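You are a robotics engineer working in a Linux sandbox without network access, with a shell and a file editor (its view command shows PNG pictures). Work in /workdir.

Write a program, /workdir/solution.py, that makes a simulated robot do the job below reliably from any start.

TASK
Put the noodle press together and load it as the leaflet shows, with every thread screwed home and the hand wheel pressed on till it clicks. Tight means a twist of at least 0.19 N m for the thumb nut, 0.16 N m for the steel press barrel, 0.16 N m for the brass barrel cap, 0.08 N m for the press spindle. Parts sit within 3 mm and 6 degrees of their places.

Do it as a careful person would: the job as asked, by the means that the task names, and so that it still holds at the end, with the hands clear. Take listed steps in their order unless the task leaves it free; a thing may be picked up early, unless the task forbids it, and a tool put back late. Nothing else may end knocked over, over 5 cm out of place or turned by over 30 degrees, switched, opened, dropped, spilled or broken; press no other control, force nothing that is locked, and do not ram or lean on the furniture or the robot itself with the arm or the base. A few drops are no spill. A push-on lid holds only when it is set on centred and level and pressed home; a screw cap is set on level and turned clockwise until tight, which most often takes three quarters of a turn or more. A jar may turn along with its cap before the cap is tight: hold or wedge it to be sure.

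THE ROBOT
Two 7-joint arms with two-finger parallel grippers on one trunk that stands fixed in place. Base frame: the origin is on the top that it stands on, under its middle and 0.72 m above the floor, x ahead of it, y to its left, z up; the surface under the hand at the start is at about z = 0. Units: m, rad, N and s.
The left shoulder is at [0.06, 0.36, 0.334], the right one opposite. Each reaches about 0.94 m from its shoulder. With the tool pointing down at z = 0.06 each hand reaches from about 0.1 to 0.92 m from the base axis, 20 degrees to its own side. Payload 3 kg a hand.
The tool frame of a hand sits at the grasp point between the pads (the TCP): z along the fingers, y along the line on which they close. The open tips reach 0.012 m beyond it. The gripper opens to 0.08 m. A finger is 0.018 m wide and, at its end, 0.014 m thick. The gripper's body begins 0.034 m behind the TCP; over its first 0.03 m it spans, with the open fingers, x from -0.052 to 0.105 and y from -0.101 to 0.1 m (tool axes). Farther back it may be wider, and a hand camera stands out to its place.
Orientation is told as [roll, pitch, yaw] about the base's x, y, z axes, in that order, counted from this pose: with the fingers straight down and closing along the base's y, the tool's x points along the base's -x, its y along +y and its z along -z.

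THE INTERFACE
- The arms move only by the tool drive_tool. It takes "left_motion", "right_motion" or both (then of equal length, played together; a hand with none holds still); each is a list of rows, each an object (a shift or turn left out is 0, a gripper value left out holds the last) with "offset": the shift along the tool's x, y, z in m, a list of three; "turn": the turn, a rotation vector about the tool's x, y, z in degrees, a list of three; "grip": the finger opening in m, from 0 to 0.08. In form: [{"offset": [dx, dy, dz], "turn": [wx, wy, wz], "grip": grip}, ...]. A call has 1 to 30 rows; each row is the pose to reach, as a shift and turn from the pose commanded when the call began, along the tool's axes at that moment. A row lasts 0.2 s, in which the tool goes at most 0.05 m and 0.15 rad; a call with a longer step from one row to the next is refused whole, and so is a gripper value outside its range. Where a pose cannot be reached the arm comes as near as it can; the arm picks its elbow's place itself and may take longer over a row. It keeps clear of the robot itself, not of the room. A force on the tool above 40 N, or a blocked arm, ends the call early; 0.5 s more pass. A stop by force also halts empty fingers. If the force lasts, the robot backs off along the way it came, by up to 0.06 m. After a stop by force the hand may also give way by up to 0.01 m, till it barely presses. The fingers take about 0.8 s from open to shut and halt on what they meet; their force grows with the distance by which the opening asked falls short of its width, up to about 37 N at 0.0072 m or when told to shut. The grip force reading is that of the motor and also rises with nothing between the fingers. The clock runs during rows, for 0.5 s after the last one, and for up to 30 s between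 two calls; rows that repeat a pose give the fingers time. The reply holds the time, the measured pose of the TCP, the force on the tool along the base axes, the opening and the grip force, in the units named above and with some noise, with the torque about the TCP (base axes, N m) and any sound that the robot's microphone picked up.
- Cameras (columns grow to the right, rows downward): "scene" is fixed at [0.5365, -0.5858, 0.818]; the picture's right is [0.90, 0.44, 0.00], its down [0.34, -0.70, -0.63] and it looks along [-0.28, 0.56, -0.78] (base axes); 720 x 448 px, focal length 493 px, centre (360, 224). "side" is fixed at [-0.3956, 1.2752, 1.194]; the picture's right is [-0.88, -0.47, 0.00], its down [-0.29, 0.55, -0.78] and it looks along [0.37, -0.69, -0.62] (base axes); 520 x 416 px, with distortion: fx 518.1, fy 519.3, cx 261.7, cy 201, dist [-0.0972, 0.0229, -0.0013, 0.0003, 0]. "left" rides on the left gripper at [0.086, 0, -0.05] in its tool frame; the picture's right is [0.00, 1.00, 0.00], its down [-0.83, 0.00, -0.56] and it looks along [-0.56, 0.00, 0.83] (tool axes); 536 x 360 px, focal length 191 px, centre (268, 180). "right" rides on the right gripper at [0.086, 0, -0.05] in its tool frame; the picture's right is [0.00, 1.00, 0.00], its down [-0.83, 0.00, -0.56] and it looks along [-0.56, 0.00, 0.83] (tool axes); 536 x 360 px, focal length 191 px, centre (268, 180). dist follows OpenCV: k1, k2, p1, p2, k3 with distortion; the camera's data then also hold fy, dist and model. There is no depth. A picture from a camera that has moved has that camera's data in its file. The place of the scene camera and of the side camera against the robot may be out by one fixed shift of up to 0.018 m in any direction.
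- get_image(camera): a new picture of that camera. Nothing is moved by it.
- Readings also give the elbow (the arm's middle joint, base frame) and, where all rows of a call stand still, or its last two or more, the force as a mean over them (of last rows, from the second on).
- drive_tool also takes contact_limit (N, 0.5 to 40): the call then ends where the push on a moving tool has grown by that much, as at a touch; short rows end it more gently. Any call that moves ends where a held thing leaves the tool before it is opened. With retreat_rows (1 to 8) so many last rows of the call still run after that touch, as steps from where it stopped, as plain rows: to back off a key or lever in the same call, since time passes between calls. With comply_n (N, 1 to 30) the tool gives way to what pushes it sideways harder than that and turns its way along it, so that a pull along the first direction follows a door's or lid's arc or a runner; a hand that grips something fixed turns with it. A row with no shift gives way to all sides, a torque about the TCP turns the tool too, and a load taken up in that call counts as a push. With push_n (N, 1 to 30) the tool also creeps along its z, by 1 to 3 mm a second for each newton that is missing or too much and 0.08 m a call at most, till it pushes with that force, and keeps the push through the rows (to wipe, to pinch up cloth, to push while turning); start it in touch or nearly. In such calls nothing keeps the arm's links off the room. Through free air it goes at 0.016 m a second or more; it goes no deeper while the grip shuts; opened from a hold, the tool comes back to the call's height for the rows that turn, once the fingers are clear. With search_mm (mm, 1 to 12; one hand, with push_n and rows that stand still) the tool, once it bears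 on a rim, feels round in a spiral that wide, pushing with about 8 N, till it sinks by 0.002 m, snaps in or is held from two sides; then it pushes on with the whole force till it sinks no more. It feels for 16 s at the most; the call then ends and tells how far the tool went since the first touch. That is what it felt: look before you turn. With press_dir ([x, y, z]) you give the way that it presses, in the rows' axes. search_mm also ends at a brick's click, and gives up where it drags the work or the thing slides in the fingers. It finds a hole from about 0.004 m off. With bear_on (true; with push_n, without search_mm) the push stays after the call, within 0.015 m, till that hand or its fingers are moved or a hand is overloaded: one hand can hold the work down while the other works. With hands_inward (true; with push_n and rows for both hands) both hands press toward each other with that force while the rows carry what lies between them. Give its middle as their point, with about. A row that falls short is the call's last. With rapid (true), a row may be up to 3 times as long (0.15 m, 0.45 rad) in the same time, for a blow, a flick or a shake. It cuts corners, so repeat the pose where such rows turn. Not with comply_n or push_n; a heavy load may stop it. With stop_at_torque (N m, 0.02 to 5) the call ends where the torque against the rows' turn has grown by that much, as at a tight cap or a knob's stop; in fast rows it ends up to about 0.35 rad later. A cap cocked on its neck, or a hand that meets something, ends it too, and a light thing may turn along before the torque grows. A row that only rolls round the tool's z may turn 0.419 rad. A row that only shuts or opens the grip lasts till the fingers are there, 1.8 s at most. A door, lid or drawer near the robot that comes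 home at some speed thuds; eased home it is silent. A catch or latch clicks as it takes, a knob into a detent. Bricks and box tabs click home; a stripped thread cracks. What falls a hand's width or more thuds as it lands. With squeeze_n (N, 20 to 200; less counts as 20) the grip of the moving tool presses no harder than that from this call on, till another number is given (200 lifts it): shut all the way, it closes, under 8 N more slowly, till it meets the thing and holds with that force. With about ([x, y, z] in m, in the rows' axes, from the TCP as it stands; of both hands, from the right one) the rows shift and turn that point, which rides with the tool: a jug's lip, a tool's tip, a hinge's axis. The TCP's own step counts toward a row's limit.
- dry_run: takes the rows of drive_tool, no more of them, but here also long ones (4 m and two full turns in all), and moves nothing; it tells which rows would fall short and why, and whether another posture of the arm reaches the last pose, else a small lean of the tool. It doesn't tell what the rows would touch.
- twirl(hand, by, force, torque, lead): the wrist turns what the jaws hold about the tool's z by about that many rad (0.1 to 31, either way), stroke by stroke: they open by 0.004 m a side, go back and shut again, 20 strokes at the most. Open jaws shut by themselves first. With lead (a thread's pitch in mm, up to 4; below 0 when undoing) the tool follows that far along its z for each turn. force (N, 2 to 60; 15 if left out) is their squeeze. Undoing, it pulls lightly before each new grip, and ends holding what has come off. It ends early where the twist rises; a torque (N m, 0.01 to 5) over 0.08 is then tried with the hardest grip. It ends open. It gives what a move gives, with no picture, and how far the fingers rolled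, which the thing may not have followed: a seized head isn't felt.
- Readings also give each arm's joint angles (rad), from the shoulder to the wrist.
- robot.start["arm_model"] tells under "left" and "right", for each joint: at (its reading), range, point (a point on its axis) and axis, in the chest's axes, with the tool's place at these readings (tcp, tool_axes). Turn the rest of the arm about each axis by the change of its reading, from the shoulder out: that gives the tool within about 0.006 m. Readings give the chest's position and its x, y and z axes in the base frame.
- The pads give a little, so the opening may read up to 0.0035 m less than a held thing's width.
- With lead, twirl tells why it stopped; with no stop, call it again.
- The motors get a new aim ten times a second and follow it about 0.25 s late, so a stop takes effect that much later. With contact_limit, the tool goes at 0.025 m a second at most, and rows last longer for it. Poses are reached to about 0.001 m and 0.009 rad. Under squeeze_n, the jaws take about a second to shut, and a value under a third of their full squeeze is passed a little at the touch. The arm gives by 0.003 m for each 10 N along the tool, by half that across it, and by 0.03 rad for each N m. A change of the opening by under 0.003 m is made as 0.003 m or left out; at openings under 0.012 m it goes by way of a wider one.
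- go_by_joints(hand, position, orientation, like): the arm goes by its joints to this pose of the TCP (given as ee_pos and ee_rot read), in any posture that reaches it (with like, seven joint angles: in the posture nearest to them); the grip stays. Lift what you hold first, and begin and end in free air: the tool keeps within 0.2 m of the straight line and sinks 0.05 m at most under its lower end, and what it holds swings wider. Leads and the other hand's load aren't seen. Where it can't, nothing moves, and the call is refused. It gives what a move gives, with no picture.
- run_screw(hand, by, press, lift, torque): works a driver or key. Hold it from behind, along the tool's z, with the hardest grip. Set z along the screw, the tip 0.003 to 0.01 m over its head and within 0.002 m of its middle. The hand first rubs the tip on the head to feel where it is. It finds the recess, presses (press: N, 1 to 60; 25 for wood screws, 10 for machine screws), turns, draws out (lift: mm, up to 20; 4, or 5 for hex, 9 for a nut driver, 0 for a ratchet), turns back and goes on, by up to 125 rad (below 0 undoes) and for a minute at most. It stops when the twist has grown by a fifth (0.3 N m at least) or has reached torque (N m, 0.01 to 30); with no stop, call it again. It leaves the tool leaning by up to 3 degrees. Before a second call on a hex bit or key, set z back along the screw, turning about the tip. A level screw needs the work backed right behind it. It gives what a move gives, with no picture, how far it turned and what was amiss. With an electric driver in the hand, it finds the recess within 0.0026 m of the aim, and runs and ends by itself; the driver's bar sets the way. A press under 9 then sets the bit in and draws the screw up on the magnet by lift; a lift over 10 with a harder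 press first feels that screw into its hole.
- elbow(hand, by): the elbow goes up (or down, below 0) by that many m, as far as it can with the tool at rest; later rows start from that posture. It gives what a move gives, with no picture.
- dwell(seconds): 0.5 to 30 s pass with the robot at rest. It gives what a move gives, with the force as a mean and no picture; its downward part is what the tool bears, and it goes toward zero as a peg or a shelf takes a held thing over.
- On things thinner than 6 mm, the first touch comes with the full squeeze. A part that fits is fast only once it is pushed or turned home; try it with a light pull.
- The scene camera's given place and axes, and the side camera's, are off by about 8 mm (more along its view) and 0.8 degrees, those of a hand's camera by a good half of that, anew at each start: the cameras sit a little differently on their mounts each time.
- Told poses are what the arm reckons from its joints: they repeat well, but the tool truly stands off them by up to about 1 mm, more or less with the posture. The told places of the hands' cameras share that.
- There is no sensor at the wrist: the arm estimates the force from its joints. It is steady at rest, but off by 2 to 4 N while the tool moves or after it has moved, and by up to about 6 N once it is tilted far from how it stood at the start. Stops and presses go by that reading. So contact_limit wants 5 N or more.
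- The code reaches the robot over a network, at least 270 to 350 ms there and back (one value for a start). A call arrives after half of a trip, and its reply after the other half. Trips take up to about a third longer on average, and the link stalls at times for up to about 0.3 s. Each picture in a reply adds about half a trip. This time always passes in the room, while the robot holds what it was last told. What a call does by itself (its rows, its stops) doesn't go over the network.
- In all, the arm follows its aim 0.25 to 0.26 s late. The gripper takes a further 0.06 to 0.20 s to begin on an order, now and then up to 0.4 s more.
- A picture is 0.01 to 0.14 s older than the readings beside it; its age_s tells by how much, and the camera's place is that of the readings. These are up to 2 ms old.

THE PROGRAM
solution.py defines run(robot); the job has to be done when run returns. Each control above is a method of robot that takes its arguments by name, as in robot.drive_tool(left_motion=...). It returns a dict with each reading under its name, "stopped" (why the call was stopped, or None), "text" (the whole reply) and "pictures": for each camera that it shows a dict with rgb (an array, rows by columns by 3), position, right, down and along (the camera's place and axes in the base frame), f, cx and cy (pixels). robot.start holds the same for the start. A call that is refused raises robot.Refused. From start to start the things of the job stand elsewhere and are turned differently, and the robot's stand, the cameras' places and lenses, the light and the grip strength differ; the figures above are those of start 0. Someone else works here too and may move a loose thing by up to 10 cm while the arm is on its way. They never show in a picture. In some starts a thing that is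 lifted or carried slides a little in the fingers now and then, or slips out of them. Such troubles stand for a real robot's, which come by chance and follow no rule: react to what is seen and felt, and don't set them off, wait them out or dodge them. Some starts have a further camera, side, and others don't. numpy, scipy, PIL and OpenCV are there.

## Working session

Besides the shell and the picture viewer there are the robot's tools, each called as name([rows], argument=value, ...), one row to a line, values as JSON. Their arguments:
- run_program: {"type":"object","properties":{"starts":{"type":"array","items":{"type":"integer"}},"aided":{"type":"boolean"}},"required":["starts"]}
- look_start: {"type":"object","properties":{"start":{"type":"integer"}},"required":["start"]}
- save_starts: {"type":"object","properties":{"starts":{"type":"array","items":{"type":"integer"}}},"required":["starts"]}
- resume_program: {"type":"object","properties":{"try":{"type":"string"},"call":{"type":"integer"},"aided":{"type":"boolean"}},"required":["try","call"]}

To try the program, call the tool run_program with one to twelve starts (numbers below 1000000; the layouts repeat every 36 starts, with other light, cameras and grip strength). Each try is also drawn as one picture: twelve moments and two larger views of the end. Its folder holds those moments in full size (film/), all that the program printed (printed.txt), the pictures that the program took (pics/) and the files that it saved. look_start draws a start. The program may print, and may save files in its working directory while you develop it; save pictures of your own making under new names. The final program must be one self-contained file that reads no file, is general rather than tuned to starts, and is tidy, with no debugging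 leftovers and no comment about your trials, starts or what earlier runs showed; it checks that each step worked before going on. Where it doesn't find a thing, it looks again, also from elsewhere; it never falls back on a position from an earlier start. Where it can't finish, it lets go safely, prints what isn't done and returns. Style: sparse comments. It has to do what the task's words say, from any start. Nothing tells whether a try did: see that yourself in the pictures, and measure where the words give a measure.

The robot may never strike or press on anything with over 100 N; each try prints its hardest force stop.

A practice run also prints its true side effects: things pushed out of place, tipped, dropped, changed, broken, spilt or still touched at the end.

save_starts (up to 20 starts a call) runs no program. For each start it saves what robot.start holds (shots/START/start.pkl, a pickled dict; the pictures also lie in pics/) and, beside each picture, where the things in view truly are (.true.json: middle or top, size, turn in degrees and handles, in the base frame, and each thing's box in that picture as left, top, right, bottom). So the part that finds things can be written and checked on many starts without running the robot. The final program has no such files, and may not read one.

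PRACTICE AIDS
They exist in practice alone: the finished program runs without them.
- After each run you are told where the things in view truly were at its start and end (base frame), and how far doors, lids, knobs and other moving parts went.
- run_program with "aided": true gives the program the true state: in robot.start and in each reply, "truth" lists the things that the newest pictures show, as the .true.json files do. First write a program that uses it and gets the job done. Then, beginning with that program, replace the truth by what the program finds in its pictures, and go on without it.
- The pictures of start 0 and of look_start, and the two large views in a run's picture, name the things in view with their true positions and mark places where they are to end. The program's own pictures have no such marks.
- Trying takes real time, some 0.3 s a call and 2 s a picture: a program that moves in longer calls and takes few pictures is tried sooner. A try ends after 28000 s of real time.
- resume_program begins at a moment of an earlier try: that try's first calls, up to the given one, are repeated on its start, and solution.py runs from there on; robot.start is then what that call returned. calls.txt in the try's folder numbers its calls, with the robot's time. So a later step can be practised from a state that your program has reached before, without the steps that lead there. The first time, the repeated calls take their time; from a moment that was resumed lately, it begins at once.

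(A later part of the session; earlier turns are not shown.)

```bash
cd /workdir && cat dev/job.py; cat dev/harness.py
```

```text
# For each part: the height and width at which it is gripped; the heights of its foot above what carries it when it
# first can touch, when it is let go and when it is home; and for a thread its pitch in mm and the twist to give it.
Part = namedtuple('Part', 'title grip width support entry stop home pitch twist', defaults=(0, 0))
PARTS = {
    'dish': Part('catch dish', 0.024, 0.0065, 'base', 0.0132, 0.01, 0.01),
    'leg': Part('leg', 0.057, 0.014, 'base', 0.03, 0.01, 0.01),
    'bridge': Part('bridge', 0.023, 0.051, 'base', 0.0955, 0.074, 0.074),
    'nut': Part('thumb nut', 0.0145, 0.026, 'bridge', 0.0215, 0.0175, 0.0095, 1.25, 0.28),
    'die': Part('die', 0.0145, 0.044, 'bridge', 0.0195, 0.0175, 0.0095),
    'ring': Part('seal ring', 0.015, 0.0055, 'bridge', 0.0195, 0.0175, 0.0175),
    'barrel': Part('barrel', 0.052, 0.045, 'bridge', 0.0195, 0.0166, 0.012, 1.5, 0.26),
    'dough': Part('dough', 0.034, 0.034, 'barrel', 0.064, 0.045, 0.0065),
    'piston': Part('piston', 0.0265, 0.016, 'barrel', 0.064, 0.052, 0.04),
    'cap': Part('barrel cap', 0.0145, 0.054, 'barrel', 0.064, 0.0583, 0.0542, 1.5, 0.26),
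    'spindle': Part('spindle', 0.046, 0.024, 'cap', 0.026, 0.0203, 0.0105, 2.5, 0.13),
    'wheel': Part('hand wheel', 0.0145, 0.053, 'cap', 0.0695, 0.06, 0.0581),
}
STEPS = (('dish', 0), ('leg', -1), ('leg', 1), ('bridge', 0), ('nut', -1), ('nut', 1), ('die', 0), ('ring', 0),
         ('barrel', 0), ('dough', 0), ('piston', 0), ('cap', 0), ('spindle', 0), ('wheel', 0))
# Parts that are pinched by their wall: its radius and slant. Parts of another width below some height: both of these.
WALLS = {'dish': (0.044, 0.47), 'ring': (0.0198, 0)}
WAISTS = {'spindle': (0.033, 0.0114), 'piston': (0.021, 0.036), 'barrel': (0.035, 0.058)}
SOFT = {'dough': (0.035, 0.032, 0.032)}
TILTS = (0, 0.3, -0.4, 0.5, 0.7, 0.85, 1.0)
PLAY = 0.011
PATIENCE = 8


def raised(thing):
    return thing.p[2] > 0.0075 and thing.tilt < 0.55


def tips(R):
    """How far the finger tips reach below the TCP."""
    return abs(R[2]) @ [0.011, 0.02, 0.0135]


def pinch(part, p, R):
    """Where fingers that close at a pose meet a part, in its own axes: the middle, the faces' normal and the width."""
    spec, at, across = PARTS[part.name], (p - part.p) @ part.R, R[:, 1] @ part.R
    if abs(across[2]) > 0.8:
        length = part.shape[-1].high[2]
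        return length / 2 * UP, np.sign(across[2]) * UP, length
    across = unit(across * (abs(across) == abs(across).max() if part.name == 'leg' else [1, 1, 0]))
    if part.name in WALLS:
        (radius, slant), side = WALLS[part.name], np.sign(at @ across)
        return side * radius * across + spec.grip * UP, across * np.cos(slant) - side * UP * np.sin(slant), spec.width
    height, width = WAISTS.get(part.name, (-1, 0))
    return at[2] * UP, across, width if at[2] < height else spec.width


def settled(part, p, R):
    """The place and axes, in the tool's, that a part takes when the fingers close on it."""
    middle, normal, _ = pinch(part, p, R)
    axes = Rotation.from_rotvec(np.cross(R.T @ part.R @ normal, [0, 1, 0])).as_matrix() @ R.T @ part.R
    return R.T @ (part.at(middle) - p) * [1, 0, 1] - axes @ middle, axes


def grasps(part, tilts):
    """The hand's poses round a part, for some tilts about the line on which the fingers close, each with its drawback."""
    spec, step = PARTS[part.name], {'piston': 0.012, 'bridge': 0.0085}.get(part.name, 0)
    heading = np.arctan2(part.axis[1], part.axis[0])
    for tilt in tilts:
        lowest = 0.001 + tips(turn(1, tilt))
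        if part.name in WALLS:
            radius, slant = WALLS[part.name]
            for yaw, side, less in product(CIRCLE[::2], (-1, 1), (0, 0.12, 0.32) if slant else (0,)):
                R = part.R @ down(yaw)
                wall = part.at([0, 0, max(spec.grip, lowest)]) + side * R[:, 1] * (radius - 0.009 * less)
                yield wall, lean(side * R[:, 1], slant - less) @ R @ turn(1, tilt), 1.5 * abs(tilt) + 4 * less
        elif not part.lying:
            inverted = part.axis[2] < 0
            p = part.at([0, 0, 0.008 if inverted else max(spec.grip, lowest + step)])
            for yaw in CIRCLE[::6 if part.name == 'leg' else 1]:
                yield np.r_[p[:2], max(p[2], lowest)], part.R @ turn(1, np.pi * inverted) @ down(yaw) @ turn(1, tilt), 1.5 * abs(tilt)
        else:
            places = (((0.042, 0, 0), (0.048, 0, 2), (0.022, 0, 3), (0.0295, np.pi / 2, 3)) if part.name == 'spindle' else
                      ((0.008 if part.tilt > 2 else max(spec.grip, 0.0175 + step), 0, 0),))
            for (along, across, drawback), flip in product(places, (0, np.pi)):
                p = part.at([0, 0, along])
                yield np.r_[p[:2], max(p[2], lowest + 0.001)], down(heading + across + flip) @ turn(1, tilt), drawback + 0.5 * abs(tilt)


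class Job(Bench):
    """Builds the press, one part after another."""

    def __init__(self, robot):
        super().__init__(robot)
        self.done, self.side, self.goal, self.tight, self.fast = [], 0, None, False, False

    def seat(self, part, height):
        """The part as it would stand over its place in the press."""
        support = self.named(PARTS[part.name].support)
        return Thing(part.name, support.at([self.side * SPAN, 0, height]), turn(2, support.yaw))

    def offset(self, part):
        """How far a part is from its home: sideways and upward."""
        away = part.p - self.seat(part, PARTS[part.name].home).p
        return np.linalg.norm(away[:2]), away[2]

    def placings(self, arm, part, hold, goal):
        """The ranked ways in which a hand with some hold on a part can bring it to a goal.

        A part that the hand cannot hold quite as it is to rest is set down on one edge and left to tip.
        """
        spec, seating, ranked = PARTS[part.name], raised(goal), []
        own = turn(2, -np.arctan2(hold[1][2, 1], hold[1][2, 0]) * goal.lying)
        exact, cloud = goal.R @ own @ hold[1].T, goal.cloud()
        width = pinch(Thing(part.name, *hold), np.zeros(3), np.eye(3))[2]
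        slant = np.arccos(min(-exact[2, 2], 1))
        most = 0.33 if part.name == 'dish' else 0 if seating or part.name == 'leg' else 0.24
        for slack in sorted({min(slant, most * f) for f in (0, 0.4, 0.7, 1)}):
            tip = lean(exact[:, 2], slack) if slack else np.eye(3)
            edge = cloud[(cloud @ tip[2]).argmin()]
            p, R = edge + tip @ (goal.p - exact @ hold[0] - edge), tip @ exact
            drop = 0 if seating else max(tips(R) - p[2], 0)
            if drop < 0.006 and slant - slack < (0.14 if seating and part.name not in ('spindle', 'dish') else 1.05):
                above = spec.entry - spec.stop + 0.03 if seating else 0.04
                yaws = (0,) if goal.lying else CIRCLE[::{'leg': 6, 'bridge': 12}.get(part.name, 1)]
                options = [[(goal.p + turn(2, yaw) @ (p - goal.p) + (z + drop) * UP, turn(2, yaw) @ R) for z in (above, 0.003)] for yaw in yaws]
                ranked += [(cost + 6 * slack + 300 * drop, q, poses) for cost, q, poses in self.rank(arm, options, self.blocks(part), width + PLAY)]
            if ranked and min(x[0] for x in ranked) < 3:
                break
        return ranked

    def takings(self, part, goal, tilts):
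        """The cost of the best way to move a part to a goal, the arm for it and its ranked grasps."""
        best, blocks = (np.inf, None, []), self.blocks(part)
        for arm in self.arms:
            onward, ranked = {}, []
            for p, R, drawback in grasps(part, tilts):
                hold = settled(part, p, R)
                kind = tuple(np.round(np.r_[10 * hold[0], hold[1].ravel() if part.name == 'bridge' else hold[1][:, 2]], 2))
                if onward.get(kind) == np.inf:
                    continue
                for cost, q, poses in self.rank(arm, [[(p + 0.05 * UP, R), (p, R)]], blocks, pinch(part, p, R)[2] + PLAY, 0.003):
                    if kind not in onward:
                        onward[kind] = min([x[0] for x in self.placings(arm, part, hold, goal)], default=np.inf)
                    ranked += [(cost + onward[kind] + drawback, q, poses)] * bool(onward[kind] < np.inf)
            cost = min([x[0] for x in ranked], default=np.inf) + 0.3 * (arm is not self.active)
            best = min(best, (cost, arm, ranked), key=lambda x: x[0])
        return best

    def direct(self, part):
        """As takings, for the way from where a part is straight to its seat."""
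        tilts = (0,) if part.tilt < 0.55 else (0.45, 0.6, 0.75) if part.name == 'spindle' else ()
        return self.takings(part, self.seat(part, PARTS[part.name].stop), tilts)

    def spots(self, part, tilt):
        """Free places on the table for a part at some tilt, each with the cost of going on from there."""
        base, out = self.named('base'), []
        points = np.array([(x, y, 0.004) for x in np.arange(0.12, 0.5, 0.02) for y in base.p[1] + np.arange(-0.4, 0.41, 0.02)])
        room = clearance(self.blocks(part), points[:, None], np.ptp(part.cloud(), axis=0).max() / 2)
        worth = np.minimum(room, 0.045) - 0.1 * np.linalg.norm(points - [0.3, base.p[1] / 3, 0], axis=1)
        worth[(room < 0.012) | (np.linalg.norm(points - part.p, axis=1) < 0.05) & (part is not self.active.held)] = -1
        kept = part.p, part.R
        for _ in range(6):
            if worth.max() > -1:
                point = points[worth.argmax()] * [1, 1, 0]
                worth[np.linalg.norm(points - point, axis=1) < 0.08] = -1
                for yaw in CIRCLE[::3] if 0 < tilt < 180 else CIRCLE[:12:4] if part.name in ANGULAR else (0,):
                    goal = resting(part.name, point, tilt, yaw)
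                    part.p, part.R = goal.p, goal.R
                    if tilt == 0 or part.name == 'spindle':
                        out.append((self.direct(part)[0], goal))
                    else:
                        out.append((self.takings(part, resting(part.name, point), (0.85, -0.4, 1.0))[0] + 4 if tilt < 115 else 18, goal))
        part.p, part.R = kept
        return sorted([x for x in out if x[0] < np.inf], key=lambda x: x[0])

    @staticmethod
    def rests(part):
        """The tilts at which a part may be put down on its way, the nearest to its seat first."""
        side = LIES.get(part.name, (0,))[0]
        return (side,) if part.name == 'spindle' else (0,) if part.tilt < 0.55 else (0, side) if part.tilt < 2 else (side, 180)

    def take(self, part, aside=False):
        """Picks a part up so that it can go to its seat, or else to a better place or rest on the table."""
        self.goal = self.seat(part, PARTS[part.name].stop) if not aside else None
        cost, arm, ranked = (np.inf, None, []) if aside else self.direct(part)
        for tilt in self.rests(part):
            for later, goal in self.spots(part, tilt) if cost > 7 and not (ranked and tilt != self.rests(part)[0]) else ():
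                if cost < max(later + 2, 7):
                    break
                way = self.takings(part, goal, TILTS)
                if max(way[0], later) + 2 < cost:
                    (_, arm, ranked), cost, self.goal = way, max(way[0], later) + 2, goal
        if not ranked:
            part.sure = False
            raise Setback('no hand can take it where it lies')
        p, R, moved = self.approach(arm, part, ranked)
        if moved:
            return
        width = pinch(part, p, R)[2]
        arm.grip(width + PLAY)
        arm.move(p + 0.025 * UP, R)
        if not arm.line(p, R, speed=0.02, contact_limit=9, rest=1):
            if arm.p[2] > p[2] + 0.003:
                arm.line(arm.p + 0.04 * UP)
                raise Setback('the fingers met something on their way down')
            arm.line(arm.p + 0.001 * UP, R)
        for opening in SOFT.get(part.name, (0,)):
            arm.grip(opening)
        if abs(arm.opening - width + 0.001) > min(0.005, width / 2):
            arm.grip(max(arm.opening, width) + PLAY)
            arm.line(arm.p + 0.05 * UP)
            raise Setback('the fingers did not close on it')
        arm.carry(part, *settled(part, arm.p, arm.R))
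        arm.move(arm.p + 0.045 * UP, speed=0.08, rest=1)
        self.feel(arm, self.look(arm))

    def approach(self, arm, part, ranked):
        """Goes above a grasp and measures the part from there; gives the grasp anew, and whether it is much changed."""
        p, R = self.go(arm, ranked, 0.08)[1]
        before, views = Thing(part.name, part.p, part.R), self.sight(arm)
        for radius, least in ((0.006, 0.75), (0.016, 0.5))[int(part.lying):]:
            if self.refit(part, views, radius) > least:
                angle = np.arctan2(*(part.R @ before.R.T)[1::-1, 0])
                place = part.at((p - before.p) @ before.R) if part.lying else part.p + turn(2, angle) @ (p - before.p)
                return place, turn(2, angle) @ R, np.linalg.norm(place - p) > 0.006 or abs(angle) > 0.15
            part.p, part.R = before.p, before.R
        part.sure = False
        raise Setback('it was not where it had been')

    def feel(self, arm, view):
        """Measures whether the held part has slid down in the fingers, or is gone."""
        part, (x, y, z) = arm.held, view.R.T
        part.p, part.R = view.p + view.R @ arm.hold[0], view.R @ arm.hold[1]
        width, fall = pinch(part, view.p, view.R)[2], unit(y * y[2] - UP)
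        steps = np.arange(-4, 31) * 0.0005
        scores = agreement(part, [view], (), steps[:, None] * fall)
        if scores.max() > 1.25 * scores[abs(steps) < 0.0012].max() + 0.03:
            part.p = part.p + steps[scores.argmax()] * fall
            part.free = np.array([np.r_[0.001 * fall, 0, 0, 0], np.r_[0, 0, 0, 0.01 * y]])
            adjust([part], [view])
        if part.name == 'bridge':
            part.free = np.array([np.r_[0, 0, 0, 0.01 * z], np.r_[0.0002 * x, 0, 0, 0], np.r_[0.0002 * y, 0, 0, 0]])
            adjust([part], [view])
        arm.carry(part, view.R.T @ (part.p - view.p), view.R.T @ part.R)
        part.free = np.diag([0.002, 0.002, 0.001, 0, 0, 0])[:3]
        adjust([part], [view])
        score = likeness(part, [view])
        if score < 0.55 and (part.name in SOFT or arm.opening < width - min(0.004, 0.6 * width)):
            arm.lose()
        return score

    def deliver(self, arm):
        """Brings the held part to its goal, or else to a free place on the table, and lets go of it there."""
        part, spec = arm.held, PARTS[arm.held.name]
        ranked = self.placings(arm, part, arm.hold, self.goal) if self.goal else []
        for tilt in (0, *LIES.get(part.name, ()))[part.name == 'spindle':]:
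            for _, goal in self.spots(part, tilt) if not ranked else ():
                if not ranked:
                    self.goal, ranked = goal, self.placings(arm, part, arm.hold, goal)
        goal, self.goal = self.goal, None
        p, R = self.go(arm, ranked)[1]
        wanted = Thing(part.name, p - 0.003 * UP + R @ arm.hold[0], R @ arm.hold[1])
< truncated lines 260-316 >
...e).p, turn(2, part.yaw)
        heights = np.arange(-0.002, spec.entry - spec.home + 0.003, 0.0005)[:, None] * UP
        part.p = part.p + heights[agreement(part, views, self.around(part), heights).argmax()]
        return self.refit(part, views, 0, True)

    def fasten(self, part):
        """Takes a part that sits on its thread or peg from above, and screws or presses it down."""
        spec, above = PARTS[part.name], self.offset(part)[1]
        part.R = turn(2, part.yaw)
        options = [[(p + 0.055 * UP, R), (p + 0.001 * UP, R)] for p, R, _ in grasps(part, (0,))]
        arm, ranked = self.choose(options, self.blocks(part), spec.width + PLAY)
        p, R = part.at([0, 0, spec.grip + 0.001]), arm.R
        if arm is not self.active or R[2, 2] > -0.998 or np.linalg.norm((arm.p - p)[:2]) > 0.01:
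            p, R, _ = self.approach(arm, part, ranked)
        R = down(np.arctan2(-R[1, 0], -R[0, 0]))
        arm.move(p + 0.025 * UP, R, grip=spec.width + PLAY, rest=3)
        arm.line(p, R, speed=0.02, contact_limit=9, rest=1)
        if part.name == 'wheel':
            arm.grip(0)
            self.press(arm)
            arm.grip(spec.width + PLAY)
            self.fast = self.fast or above < 0.0008
        else:
            turns = float(np.clip(above / spec.pitch * 2000 * np.pi + 6, 6, 31))
            reply = self.call('twirl', hand=arm.side, by=turns, force=15, torque=spec.twist, lead=spec.pitch)
            stopped = 'torque asked for' in (reply['stopped'] or '')
            # A thread that is tight from the first stroke on gives no rise in the twist.
            self.fast = self.tight and (stopped or above < 0.0015)
            self.tight = stopped or self.fast
        self.inspect(arm, part)

    def seek(self, part, views, low, high, least):
        """The poses, best first, at which some views show a part: on the table, the base plate or the rack."""
        known, base = [x for x in self.things if x is not part], self.named('base')
        chart, tilts = Chart(views, low, high), (0, *LIES.get(part.name, ()))
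        found = chart.find(part.name, known, tilts, 3, base.p, 0, least)
        if (base.p[:2] > np.array(low[:2]) - 0.05).all() and (base.p[:2] < np.array(high[:2]) + 0.05).all():
            plate = Chart(views, base.p - 0.1, base.p + 0.1).find(part.name, known, tilts, 2, base.p, 0.01, least)
            found += [x for x in plate if (abs((x.middle - base.p) @ base.R)[:2] < base.shape[0].high[:2]).all()]
        if part.name == 'leg':
            fixed = [x for x in known if x.name not in ('leg', 'rack') or x in self.done]
            for rack in chart.find('rack', fixed, near=base.p):
                self.things = [x for x in self.things if x.name != 'rack'] + [rack]
                found += [leg for leg in racked(rack, views) if leg.score > 0.5]
        return sorted(found, key=lambda x: -x.score)

    def hunt(self, part):
        """Looks for a part at its seat and round the place where it was last known, and then over the whole table."""
        spec, last, seen = PARTS[part.name], part.middle, []
        seat = self.seat(part, spec.home) if any(x.name == spec.support for x in self.things) else None
        self.things = [x for x in self.things if x is not part]
        if seat and np.linalg.norm((last - seat.p)[:2]) < 0.07:
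            views, guess = self.peer(seat.middle + (spec.entry - spec.home) * UP), Thing(part.name, seat.p, seat.R)
            guess.score = self.gauge(guess, views) if views else 0
            heights = {max(spec.entry - spec.home + z, 0) for z in (-1, -0.008, 0, 0.008)}
            seen = [guess] if guess.score > 0.75 else perched(seat, heights, views, self.around(seat))
        for wide in (False, True):
            if not seen or seen[0].score < 0.6:
                views = self.survey() if wide else self.overlook(last)
                guesses = self.seek(part, views, *(TABLE if wide else (last - 0.22, last + 0.22)), 0.35) if views else []
                for guess in guesses[:3]:
                    if not seen or seen[0].score < 0.6:
                        self.things.append(guess)
                        try:
                            views = self.peer(guess.middle)
                        finally:
                            self.things.remove(guess)
                        seen += self.seek(part, views, guess.middle - 0.12, guess.middle + 0.12, 0.5) if views else [guess]
                        if views and max([x.score for x in seen], default=0) < 0.6:
                            seen += perched(guess, (0.002, 0.01), views, self.around(guess))
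                        seen.sort(key=lambda x: -x.score)
        if not seen or seen[0].score < 0.5:
            raise Setback('it is nowhere to be seen')
        part.p, part.R, part.sure = seen[0].p, seen[0].R, True
        # Where the rack has been moved, the leg that was found may be the one that was known elsewhere.
        for twin in [x for x in self.things if x.name == part.name and x not in self.done and x.covers(part)]:
            twin.p, twin.sure = last * [1, 1, 0], False
        self.things.append(part)

    def prepare(self):
        """Gets to know the table and the cameras, and moves loose parts off the base plate."""
        for _ in range(PATIENCE):
            try:
                if not self.things:
                    self.explore()
                for arm in self.arms[::-1]:
                    self.tune(arm)
                plate = self.named('base').blocks()
                for part in [x for x in self.things if x.name in PARTS]:
                    for _ in range(4):
                        if self.active.held:
                            self.deliver(self.active)
                        elif not part.sure:
                            self.hunt(part)
                        elif clearance(plate, part.cloud(), 0) < 0.003:
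                            self.take(part, aside=True)
                return
            except Setback as setback:
                print(setback)

    def build(self, name, side):
        """Works at one part until it is home; tells whether it is."""
        spec, self.side, self.sounds = PARTS[name], side, ''
        self.tight, self.fast, setbacks = False, not spec.pitch and name != 'wheel', 0
        loose = [x for x in self.things if x.name == name and x not in self.done]
        part = min(loose, key=lambda x: self.offset(x)[0] + (not x.sure), default=Thing(name, self.named('base').p))
        part.sure = part.sure and bool(loose)
        for arm in self.arms:
            arm.failures = 0
        for _ in range(40):
            try:
                aside, above = self.offset(part)
                if self.active.held:
                    self.deliver(self.active)
                elif not part.sure:
                    self.hunt(part)
                elif aside < 0.0025 and part.tilt < 0.09 and -0.004 < above < 0.0025 and self.fast:
                    self.done.append(part)
                    return True
                elif aside < 0.0025 and part.tilt < 0.12 and -0.003 < above < spec.stop - spec.home + 0.002 \
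                        and (spec.pitch or name == 'wheel'):
                    self.fasten(part)
                else:
                    self.take(part)
            except Setback as setback:
                print(f'{spec.title}: {setback}')
                setbacks += 1
                if setbacks > PATIENCE:
                    break
        return False

    def finish(self):
        """Sets down whatever is still held and takes both hands away."""
        for arm in sorted(self.arms, key=lambda arm: arm is not self.active):
            for _ in range(3):
                try:
                    if arm.held:
                        self.goal = None
                        self.deliver(arm)
                    self.park(arm)
                except Setback as setback:
                    print(setback)


def run(robot):
    job, steps = Job(robot), list(STEPS)
    job.prepare()
    while job.things and steps and job.build(*steps[0]):
        steps.pop(0)
    job.finish()
    print('not done: ' + ', '.join(PARTS[name].title for name, _ in steps) if steps else 'the press is built and loaded')


# ---- dev harness (not part of the final program)
import pickle as _pk, sys as _sys, time as _tm, traceback as _tb
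np.set_printoptions(precision=1, suppress=True, linewidth=220)
_LOG = open('log.txt', 'w')
_S = dict(n=0, truth={}, job=None, part=None, states=[])
_NAMES = {'leg': 'press leg', 'dish': 'green catch dish', 'bridge': 'blue press bridge', 'die': 'pierced brass die', 'ring': 'red seal ring',
          'dough': 'rice dough plug', 'piston': 'wooden piston', 'nut': 'thumb nut', 'barrel': 'steel press barrel', 'cap': 'brass barrel cap',
          'spindle': 'press spindle', 'wheel': 'black hand wheel', 'rack': 'leg rack'}


def _log(*a):
    j = _S['job']
    _LOG.write('%4d %6.1f ' % (_S['n'], j.last['t'] if j else 0) + ' '.join(str(x) for x in a) + '\n'); _LOG.flush()


def _desc(t):
    s = '%s p%s yaw %.1f tilt %.1f' % (t.name, t.p * 1000, np.degrees(t.yaw), np.degrees(np.arccos(np.clip(t.axis[2], -1, 1))))
    c = [x for x in _S.get('seen', []) if x['name'] == _NAMES.get(t.name)]
    if c:
        x = min(c, key=lambda x: np.linalg.norm(np.array(x['centre']) - t.middle))
        s += ' TRUE c%s foot %.0f yaw %s tilt %s' % (np.array(x['centre']) * 1000, x['foot_top_z'][0] * 1000, x['yaw'], x.get('tilt'))
    return s


class _Spy:
    def __init__(s, r): s.r, s.start, s.Refused = r, r.start, r.Refused

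    def __getattr__(s, name):
        def f(**k):
            _S['n'] += 1
            try:
                out = getattr(s.r, name)(**k)
            except s.Refused as e:
                _log(name, 'REFUSED', e); raise
            if out.get('truth'): _S['seen'] = out['truth']['things'] if isinstance(out['truth'], dict) else out['truth']
            if name == 'get_image':
                _S['pic'] = _S.get('pic', -1) + 1
            elif name == 'dry_run':
                if 'every row is in reach' not in out['text']: _log('  dry', out['text'][:260].replace('\n', ' '))
            else:
                h = k.get('hand') or ('left' if 'left_motion' in k else 'right')
                who = [x.name for x in _tb.extract_stack()[:-1] if x.name not in ('call', 'play', 'drive', 'line', 'move', '<genexpr>', '_newline', '_newdrive', 'f')][-1]
                extra = ' '.join(x for x in out['text'].split('\n') if x.startswith(('heard', 'stopped', 'note')) or 'short' in x or 'rolled' in x)
                _log('  ', who, h[0], np.array(out[h + '_ee_pos']) * 1000, np.round(np.degrees(out[h + '_ee_rot'])), 'F', np.array(out[h + '_wrist_force']), 'open %.1f %.0fN' % (out[h + '_opening'] * 1000, out[h + '_gripper_force']),
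                     'q', np.array(out[h + '_joint angles']) if who == 'travel' else '', {a: b for a, b in k.items() if 'motion' not in a and a != 'hand'} or '', extra[:300] or out['stopped'] or '')
            return out
        return f


def _wrap(cls, name, before=None, after=None):
    old = getattr(cls, name)

    def new(self, *a, **k):
        if before: before(self, *a, **k)
        r = old(self, *a, **k)
        if after: after(self, r, *a, **k)
        return r
    setattr(cls, name, new)


def _state(j, tag, views=()):
    _S['states'].append(dict(tag=tag, n=_S['n'], things=[(t.name, t.p.copy(), t.R.copy()) for t in j.things], seen=_S.get('seen'),
                             views=[(v.n, v.side, v.open) for v in views], room=j.room if tag == 'explore' else None,
                             arms={a.side: dict(error=a.lens.error.copy(), grey=a.lens.grey, mount=a.mount, shift=a.shift, skew=a.skew, hold=a.hold, held=a.held and a.held.name) for a in j.arms}))
    if len(_S['states']) % 5 == 0: _pk.dump(_S['states'], open('states.pkl', 'wb'))


def _tag(j, v, arm):
    v.n, v.side, v.open = _S['pic'], arm.side, arm.opening


_wrap(Bench, 'look', after=_tag)
_wrap(Bench, 'explore', after=lambda j, r: (_state(j, 'explore'), [_log('found', _desc(t), '%.2f' % getattr(t, 'score', 0)) for t in j.things], _log('lens', [a.lens.error * 1000 for a in j.arms])))
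_wrap(Bench, 'tune', after=lambda j, r, arm: _log('tuned', arm.side, arm.lens.error * 1000, _desc(j.named('base'))))
_wrap(Bench, 'refit', before=lambda j, t, views, *a, **k: _state(j, 'refit ' + t.name, views), after=lambda j, r, t, views, *a, **k: _log('refit %.2f' % r, _desc(t), 'views', [v.n for v in views]))
_wrap(Job, 'hunt', before=lambda j, t: _log('HUNT', _desc(t)), after=lambda j, r, t: _log('hunted', _desc(t)))
_wrap(Job, 'feel', before=lambda j, arm, view: (_state(j, 'feel', [view]), _S.update(h=arm.hold)),
      after=lambda j, r, arm, view: _log('feel %.2f' % r, 'moved', (arm.hold[0] - _S['h'][0]) * 1000, Rotation.from_matrix(arm.hold[1] @ _S['h'][1].T).as_rotvec(degrees=True), _desc(arm.held), 'view', view.n))
_wrap(Job, 'take', before=lambda j, t, **k: _log('TAKE', _desc(t), k), after=lambda j, r, t, **k: _log('took with', j.active.side, 'goal', _desc(j.goal)[:70], 'hold', j.active.hold[0] * 1000) if j.active.held else _log('take: replan'))
_wrap(Job, 'deliver', before=lambda j, arm: _log('DELIVER', arm.side))
_wrap(Job, 'seek', before=lambda j, t, views, *a: _state(j, 'seek ' + t.name, [v for v in views if hasattr(v, 'n')]), after=lambda j, r, t, views, *a: _log('seek', [(_desc(x)[:60], '%.2f' % x.score) for x in r]))
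_wrap(Job, 'fasten', before=lambda j, t: _log('FASTEN', _desc(t), np.array(j.offset(t)) * 1000))
_wrap(Job, 'build', before=lambda j, *a: _log('=== BUILD', a, 'cpu %.0f' % _tm.process_time()))
_line = Arm.line


def _newline(a, p=None, R=None, *x, **k):
    r = _line(a, p, R, *x, **k)
    if p is not None: _LOG.write('                 miss %s %.1f mrad\n' % ((a.p - p) * 1000, 0 if R is None else angle_between(a.R, R) * 1000))
    return r


Arm.line = _newline
_drive = Arm.drive


def _newdrive(a, poses, *x, **k):
    r = _drive(a, poses, *x, **k)
    if not r and not a.bot.last['stopped']:
        i = min(range(len(poses)), key=lambda i: np.linalg.norm(poses[i][0] - a.p) + 0.1 * angle_between(poses[i][1], a.R))
        _log('drive fell short: nearest row', i, 'of', len(poses), (a.p - poses[i][0]) * 1000, '%.0f mrad' % (1000 * angle_between(poses[i][1], a.R)), a.bot.last['text'][:200].replace('\n', ' '))
    return r


Arm.drive = _newdrive
_print = print


def print(*a):
    _log('!!!', *a)
    if _S.get('said') != a: _print('%d' % _S['n'], *[str(x)[:110] for x in a])
    _S['said'] = a


_init = Bench.__init__


def _newinit(self, robot):
    _init(self, robot); _S['job'] = self


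Bench.__init__ = _newinit
_run = run


def run(robot):
    try:
        _run(_Spy(robot))
    except Exception:
        _log(_tb.format_exc()); _print(_tb.format_exc()[-600:])
    _pk.dump(_S['states'], open('states.pkl', 'wb'))
    import resource
    _print('t %.0f cpu %.0f rss %d' % (_S['job'].last['t'], _tm.process_time(), resource.getrusage(0).ru_maxrss / 1000))
```

```bash
cd /workdir && sed -n 255,322p dev/job.py; cat tmp/u10.py tmp/q5.py tmp/lb.sh; ls runs | tail -30
```

```text
                if not ranked:
                    self.goal, ranked = goal, self.placings(arm, part, arm.hold, goal)
        goal, self.goal = self.goal, None
        p, R = self.go(arm, ranked)[1]
        wanted = Thing(part.name, p - 0.003 * UP + R @ arm.hold[0], R @ arm.hold[1])
        views = self.sight(arm, int(raised(goal) and part.name not in WALLS))
        self.feel(arm, views[0])
        if raised(goal):
            part.p = part.p + UP
            self.refit(self.named(spec.support), views, 0.003)
            seat = self.seat(part, spec.stop)
            wanted.moved(np.r_[seat.p - goal.p, wrap(seat.yaw - goal.yaw) * UP])
        R = wanted.R @ arm.hold[1].T
        p = wanted.p - R @ arm.hold[0]
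        if raised(goal) and part.name != 'dish':
            self.insert(arm, p, R)
        else:
            arm.move(p + 0.008 * UP, R, speed=0.06, rest=1)
            arm.line(p - 0.001 * UP, R, speed=0.01, contact_limit=6, rest=1)
        if part.name == 'wheel' and raised(goal):
            self.press(arm)
        part.p, part.R = goal.p, goal.R if goal.lying or goal.tilt > 2 else turn(2, wanted.yaw)
        arm.carry(None)
        arm.grip(arm.opening + PLAY)
        self.inspect(arm, part)

    def insert(self, arm, p, R):
        """Lowers the held part into its seat, trying beside the aim where it catches on the rim."""
        spec = PARTS[arm.held.name]
        depth, along = spec.entry - spec.stop, unit(np.cross(R[:, 1], UP))
        rings = [(0, 0)] + [(r, a) for r, angles in ((1, (0, 6, 3, 9)), (1.9, (0, 6, 2, 8, 4, 10)), (2.9, (0, 6))) for a in angles]
        for radius, angle in rings:
            aim = p + radius / 1000 * turn(2, angle * np.pi / 6) @ along
            arm.move(aim + (depth + 0.003) * UP, R, speed=0.06, rest=1)
            arm.line(aim - 0.001 * UP * (arm.held.name not in SOFT), R, speed=0.01, contact_limit=6, rest=1)
            if arm.p[2] - p[2] < min(0.55 * depth, 0.003):
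                return
            arm.line(np.r_[arm.p[:2], p[2] + depth + 0.003], R, speed=0.04)
        arm.line(arm.p + 0.03 * UP)
        raise Setback('it would not go in')

    def press(self, arm):
        """Pushes the held wheel down, harder each time, until it clicks."""
        for force in (14, 22, 30):
            self.fast = 'snap' in self.sounds or 'click' in self.sounds
            if not self.fast:
                arm.play([{}] * 10, push_n=force)
        self.fast = 'snap' in self.sounds or 'click' in self.sounds

    def inspect(self, arm, part):
        """Draws the hand back and measures where the part has come to rest."""
        seated, part.sure = raised(part), False
        arm.line(arm.p - 0.03 * arm.R[:, 2], speed=0.08)
        arm.line(arm.p + (0.06 if part.name == 'dough' else 0.025) * UP, grip=0.03 if part.name == 'dish' else 0.08)
        views = self.sight(arm)
        part.sure = (self.gauge(part, views) if seated else self.refit(part, views, 0.02 if part.lying else 0.008)) > 0.5

    def gauge(self, part, views):
        """Measures how deep a part sits in its seat; gives its likeness there."""
        spec = PARTS[part.name]
        self.refit(self.named(spec.support), views, 0)
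        part.p, part.R = self.seat(part, spec.home).p, turn(2, part.yaw)
        heights = np.arange(-0.002, spec.entry - spec.home + 0.003, 0.0005)[:, None] * UP
        part.p = part.p + heights[agreement(part, views, self.around(part), heights).argmax()]
        return self.refit(part, views, 0, True)

    def fasten(self, part):
        """Takes a part that sits on its thread or peg from above, and screws or presses it down."""
# offline test of Bench.explore on saved surveys
import sys,time,pickle,os,glob
os.chdir('/workdir')
exec(open('tmp/dv.py').read()); exec(open('dev/bench.py').read()); exec(open('dev/job.py').read())
class R: pass
for s in eval(sys.argv[1]):
    r=R(); r.start=pickle.load(open(f'shots/{s%36}/start.pkl','rb')); job=Job(r)
    V,lens=survey(run_of(s))
    for a in job.arms: a.lens=lens[a.side]; a.line=lambda *x,**k: True
    job.park=lambda a: None; job.survey=lambda: V; calibrate_=calibrate; calibrate=lambda *a: None
    t0=time.process_time(); job.explore(); calibrate=calibrate_
    T=truth(s); line=[]
    for n in sorted({x.name for x in T}):
        tt=[x for x in T if x.name==n]; ff=[x for x in job.things if x.name==n]
        errs=[min([np.linalg.norm((x.p-f.middle)[:2]) for f in ff],default=9) for x in tt]
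        if max(errs)>0.0025 or n in('leg','spindle','nut'): line.append('%s %s sc %s'%(n,np.round(np.array(errs)*1000,1),[round(float(f.score),2) for f in ff]))
    print(s,'%.0fs'%(time.process_time()-t0),len(job.room),'leaf',sum(x.name=='leaflet' for x in job.things),' | '.join(line),flush=True)
    pickle.dump(([(k.name,k.p,k.R) for k in job.things],job.room),open(f'tmp/world{s}.pkl','wb'))
# planner feasibility on known worlds, no vision
import os,sys,time,pickle; os.chdir('/workdir')
for f in ('kin','motion','vision','shapes','find','bench','job'): exec(open(f'dev/{f}.py').read())
exec(open('tmp/mock.py').read())
class M(Mock):
    width=0; calls=0
    def drive_tool(s,left_motion=None,right_motion=None,**k):
        r=super().drive_tool(left_motion,right_motion,**k); h='left' if left_motion else 'right'; rows=left_motion or right_motion
        s.calls+=1
        if 'grip' in rows[-1]: r[h+'_opening']=max(rows[-1]['grip'],s.width-0.001)
        if 'push_n' in k: r['text']='heard: snap'
        return r
    def twirl(s,**k):
        s.r['t']+=40; return dict(s.r,stopped='torque asked for')
adjust=lambda *a,**k: None
class J(Job):
    def look(s,arm): s.pics+=1; return None
    def refit(s,*a,**k): return 1.0
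    def feel(s,arm,view): return 1.0
    def inspect(s,arm,part):
        spec,seated=PARTS[part.name],raised(part)
        arm.line(arm.p-0.03*arm.R[:,2],speed=0.08); arm.line(arm.p+0.025*UP,grip=0.08 if part.name!='dish' else 0.03); s.sight(arm)
        if seated: part.p=s.seat(part,spec.home).p; part.R=turn(2,part.yaw)
        else: s.notes.append('relay %s %.0f'%(part.name,np.degrees(part.tilt)))
    def approach(s,arm,part,ranked):
        p,R,m=super().approach(arm,part,ranked); s.robot.width=pinch(part,p,R)[2]; return p,R,m
    def take(s,part,**k):
        super().take(part,**k); s.notes.append(s.active.side[0]); 
    def takings(s,*a):
        r=super().takings(*a); s.lastcost=r[0]; return r
np.set_printoptions(precision=3,suppress=True,linewidth=200)
if len(sys.argv)>2:
    _tr=Arm.travel
    def tr(a,goal,blocks,then=(),grip=None):
        r=_tr(a,goal,blocks,then,grip)
        if not r:
            hs=(0,0.025,0.05,0.08,0.11,0.15,0.2,0.25)
            builtins.print('NOWAY',a.side,'from',a.p,a.R[:,2],a.q,'to',a.poses(goal)[0][0],a.poses(goal)[1][0][:,2],goal,'routes',len(list(a.routes(goal,blocks))),'lifts',[[round(a.sweep_gap(q,q,blocks)*1000) for _,q in a.lifted(x,*(y[0] for y in a.poses(x)))] for x in (a.q,goal)])
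        return r
    Arm.travel=tr
    _mv=Arm.move
    def mv(a,*p,**k):
        p0=a.p
        try: _mv(a,*p,**k)
        except Setback:
            import traceback; builtins.print('SHORT',a.side,p0,'->',p[0],a.R[:,2],a.q,traceback.extract_stack()[-2].name); raise
    Arm.move=mv
import builtins; PATIENCE=1
for s in eval(sys.argv[1]):
    r=M(pickle.load(open(f'shots/{s%36}/start.pkl','rb'))); job=J(r); job.notes=[]; job.pics=0
    print=lambda *a,**k: job.notes.append('['+' '.join(map(str,a))+']')
    t0=time.process_time()
    for arm in job.arms: arm.line(np.r_[min(arm.p[0],0.58) if arm.p[2]>0.29 else arm.p[0],arm.p[1],max(arm.p[2],0.37)])
    for arm in sorted(job.arms,key=lambda arm:-arm.outward*arm.p[1]): job.park(arm)
    W,job.room=pickle.load(open(f'tmp/world{s}.pkl','rb')); job.things=[Thing(*x) for x in W]; job.active=job.arms[1]
    ok=True; job.prepare(); job.notes+=['untuned '+a.side for a in job.arms if not a.lens.tuned]
    for step in STEPS:
        if not job.build(*step): ok=False; job.notes.append('FAILED '+step[0]); break
    job.finish()
    builtins.print(s,s%36,'OK' if ok else 'BAD','cpu %.0f sim %.0f calls %d pics %d'%(time.process_time()-t0,r.r['t'],r.calls,job.pics),' '.join(job.notes),flush=True)
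#!/bin/sh
# brief log: RUN FROM TO width
awk -v a=$2 -v b=$3 '$1+0>=a && $1+0<=b' runs/$1/log.txt | grep -v "^ *miss\|  travel\|  sight\|  roll\|  grip\|  inspect" | sed 's/stopped in row [0-9]* ([a-z]* hand): the force on the tool changed.*/CONTACT/; s/{.contact_limit.: [0-9]*}//; s/ q  */ /; s/views .*//' | cut -c1-${4:-170}
020_start1
020_start21
020_start26
020_start4
021_start21
022_start0
022_start1
022_start21
022_start26
022_start30
022_start4
023_start0
023_start1
024_start0
024_start1
024_start21
024_start26
024_start30
024_start4
025_start13
025_start18
025_start2
025_start27
025_start3
025_start34
025_start6
025_start8
026_start13
026_start2
026_start26
```

```bash
cd /workdir; cat tmp/st.py
```

```text
exec(open('/workdir/tmp/dv.py').read())
TN={v:k for k,v in NAMES.items()}
class Run:
    def __init__(s,name):
        s.dir='runs/'+name; s.S=pickle.load(open(s.dir+'/states.pkl','rb'))
        s.pics=sorted([f[:-4] for f in os.listdir(s.dir+'/pics') if f.endswith('.png') and not f.startswith('000')],key=lambda f:int(f.split('_')[0]))
    def pic(s,n):
        f=s.dir+'/pics/'+s.pics[n]; d=json.load(open(f+'.json')); d={k:np.array(v) if isinstance(v,list) else v for k,v in d.items()}
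        d['rgb']=np.array(Image.open(f+'.png').convert('RGB')); return d
    def views(s,st):
        out=[]; lenses={}
        for n,side,op in st['views']:
            a=st['arms'][side]; l=lenses.setdefault(side,Lens()); l.error=a['error'].copy(); l.grey=a['grey']
            v=View(s.pic(n),l,a['mount'],op); v.n=n; v.side=side; v.open=op; out.append(v)
        return out
    def things(s,st): return [Thing(*t) for t in st['things']]
    def true(s,st,name,near):
        c=[x for x in st['seen'] if x['name']==TN[name]]
        return min(c,key=lambda x:np.linalg.norm(np.array(x['centre'])-near)) if c else None
```

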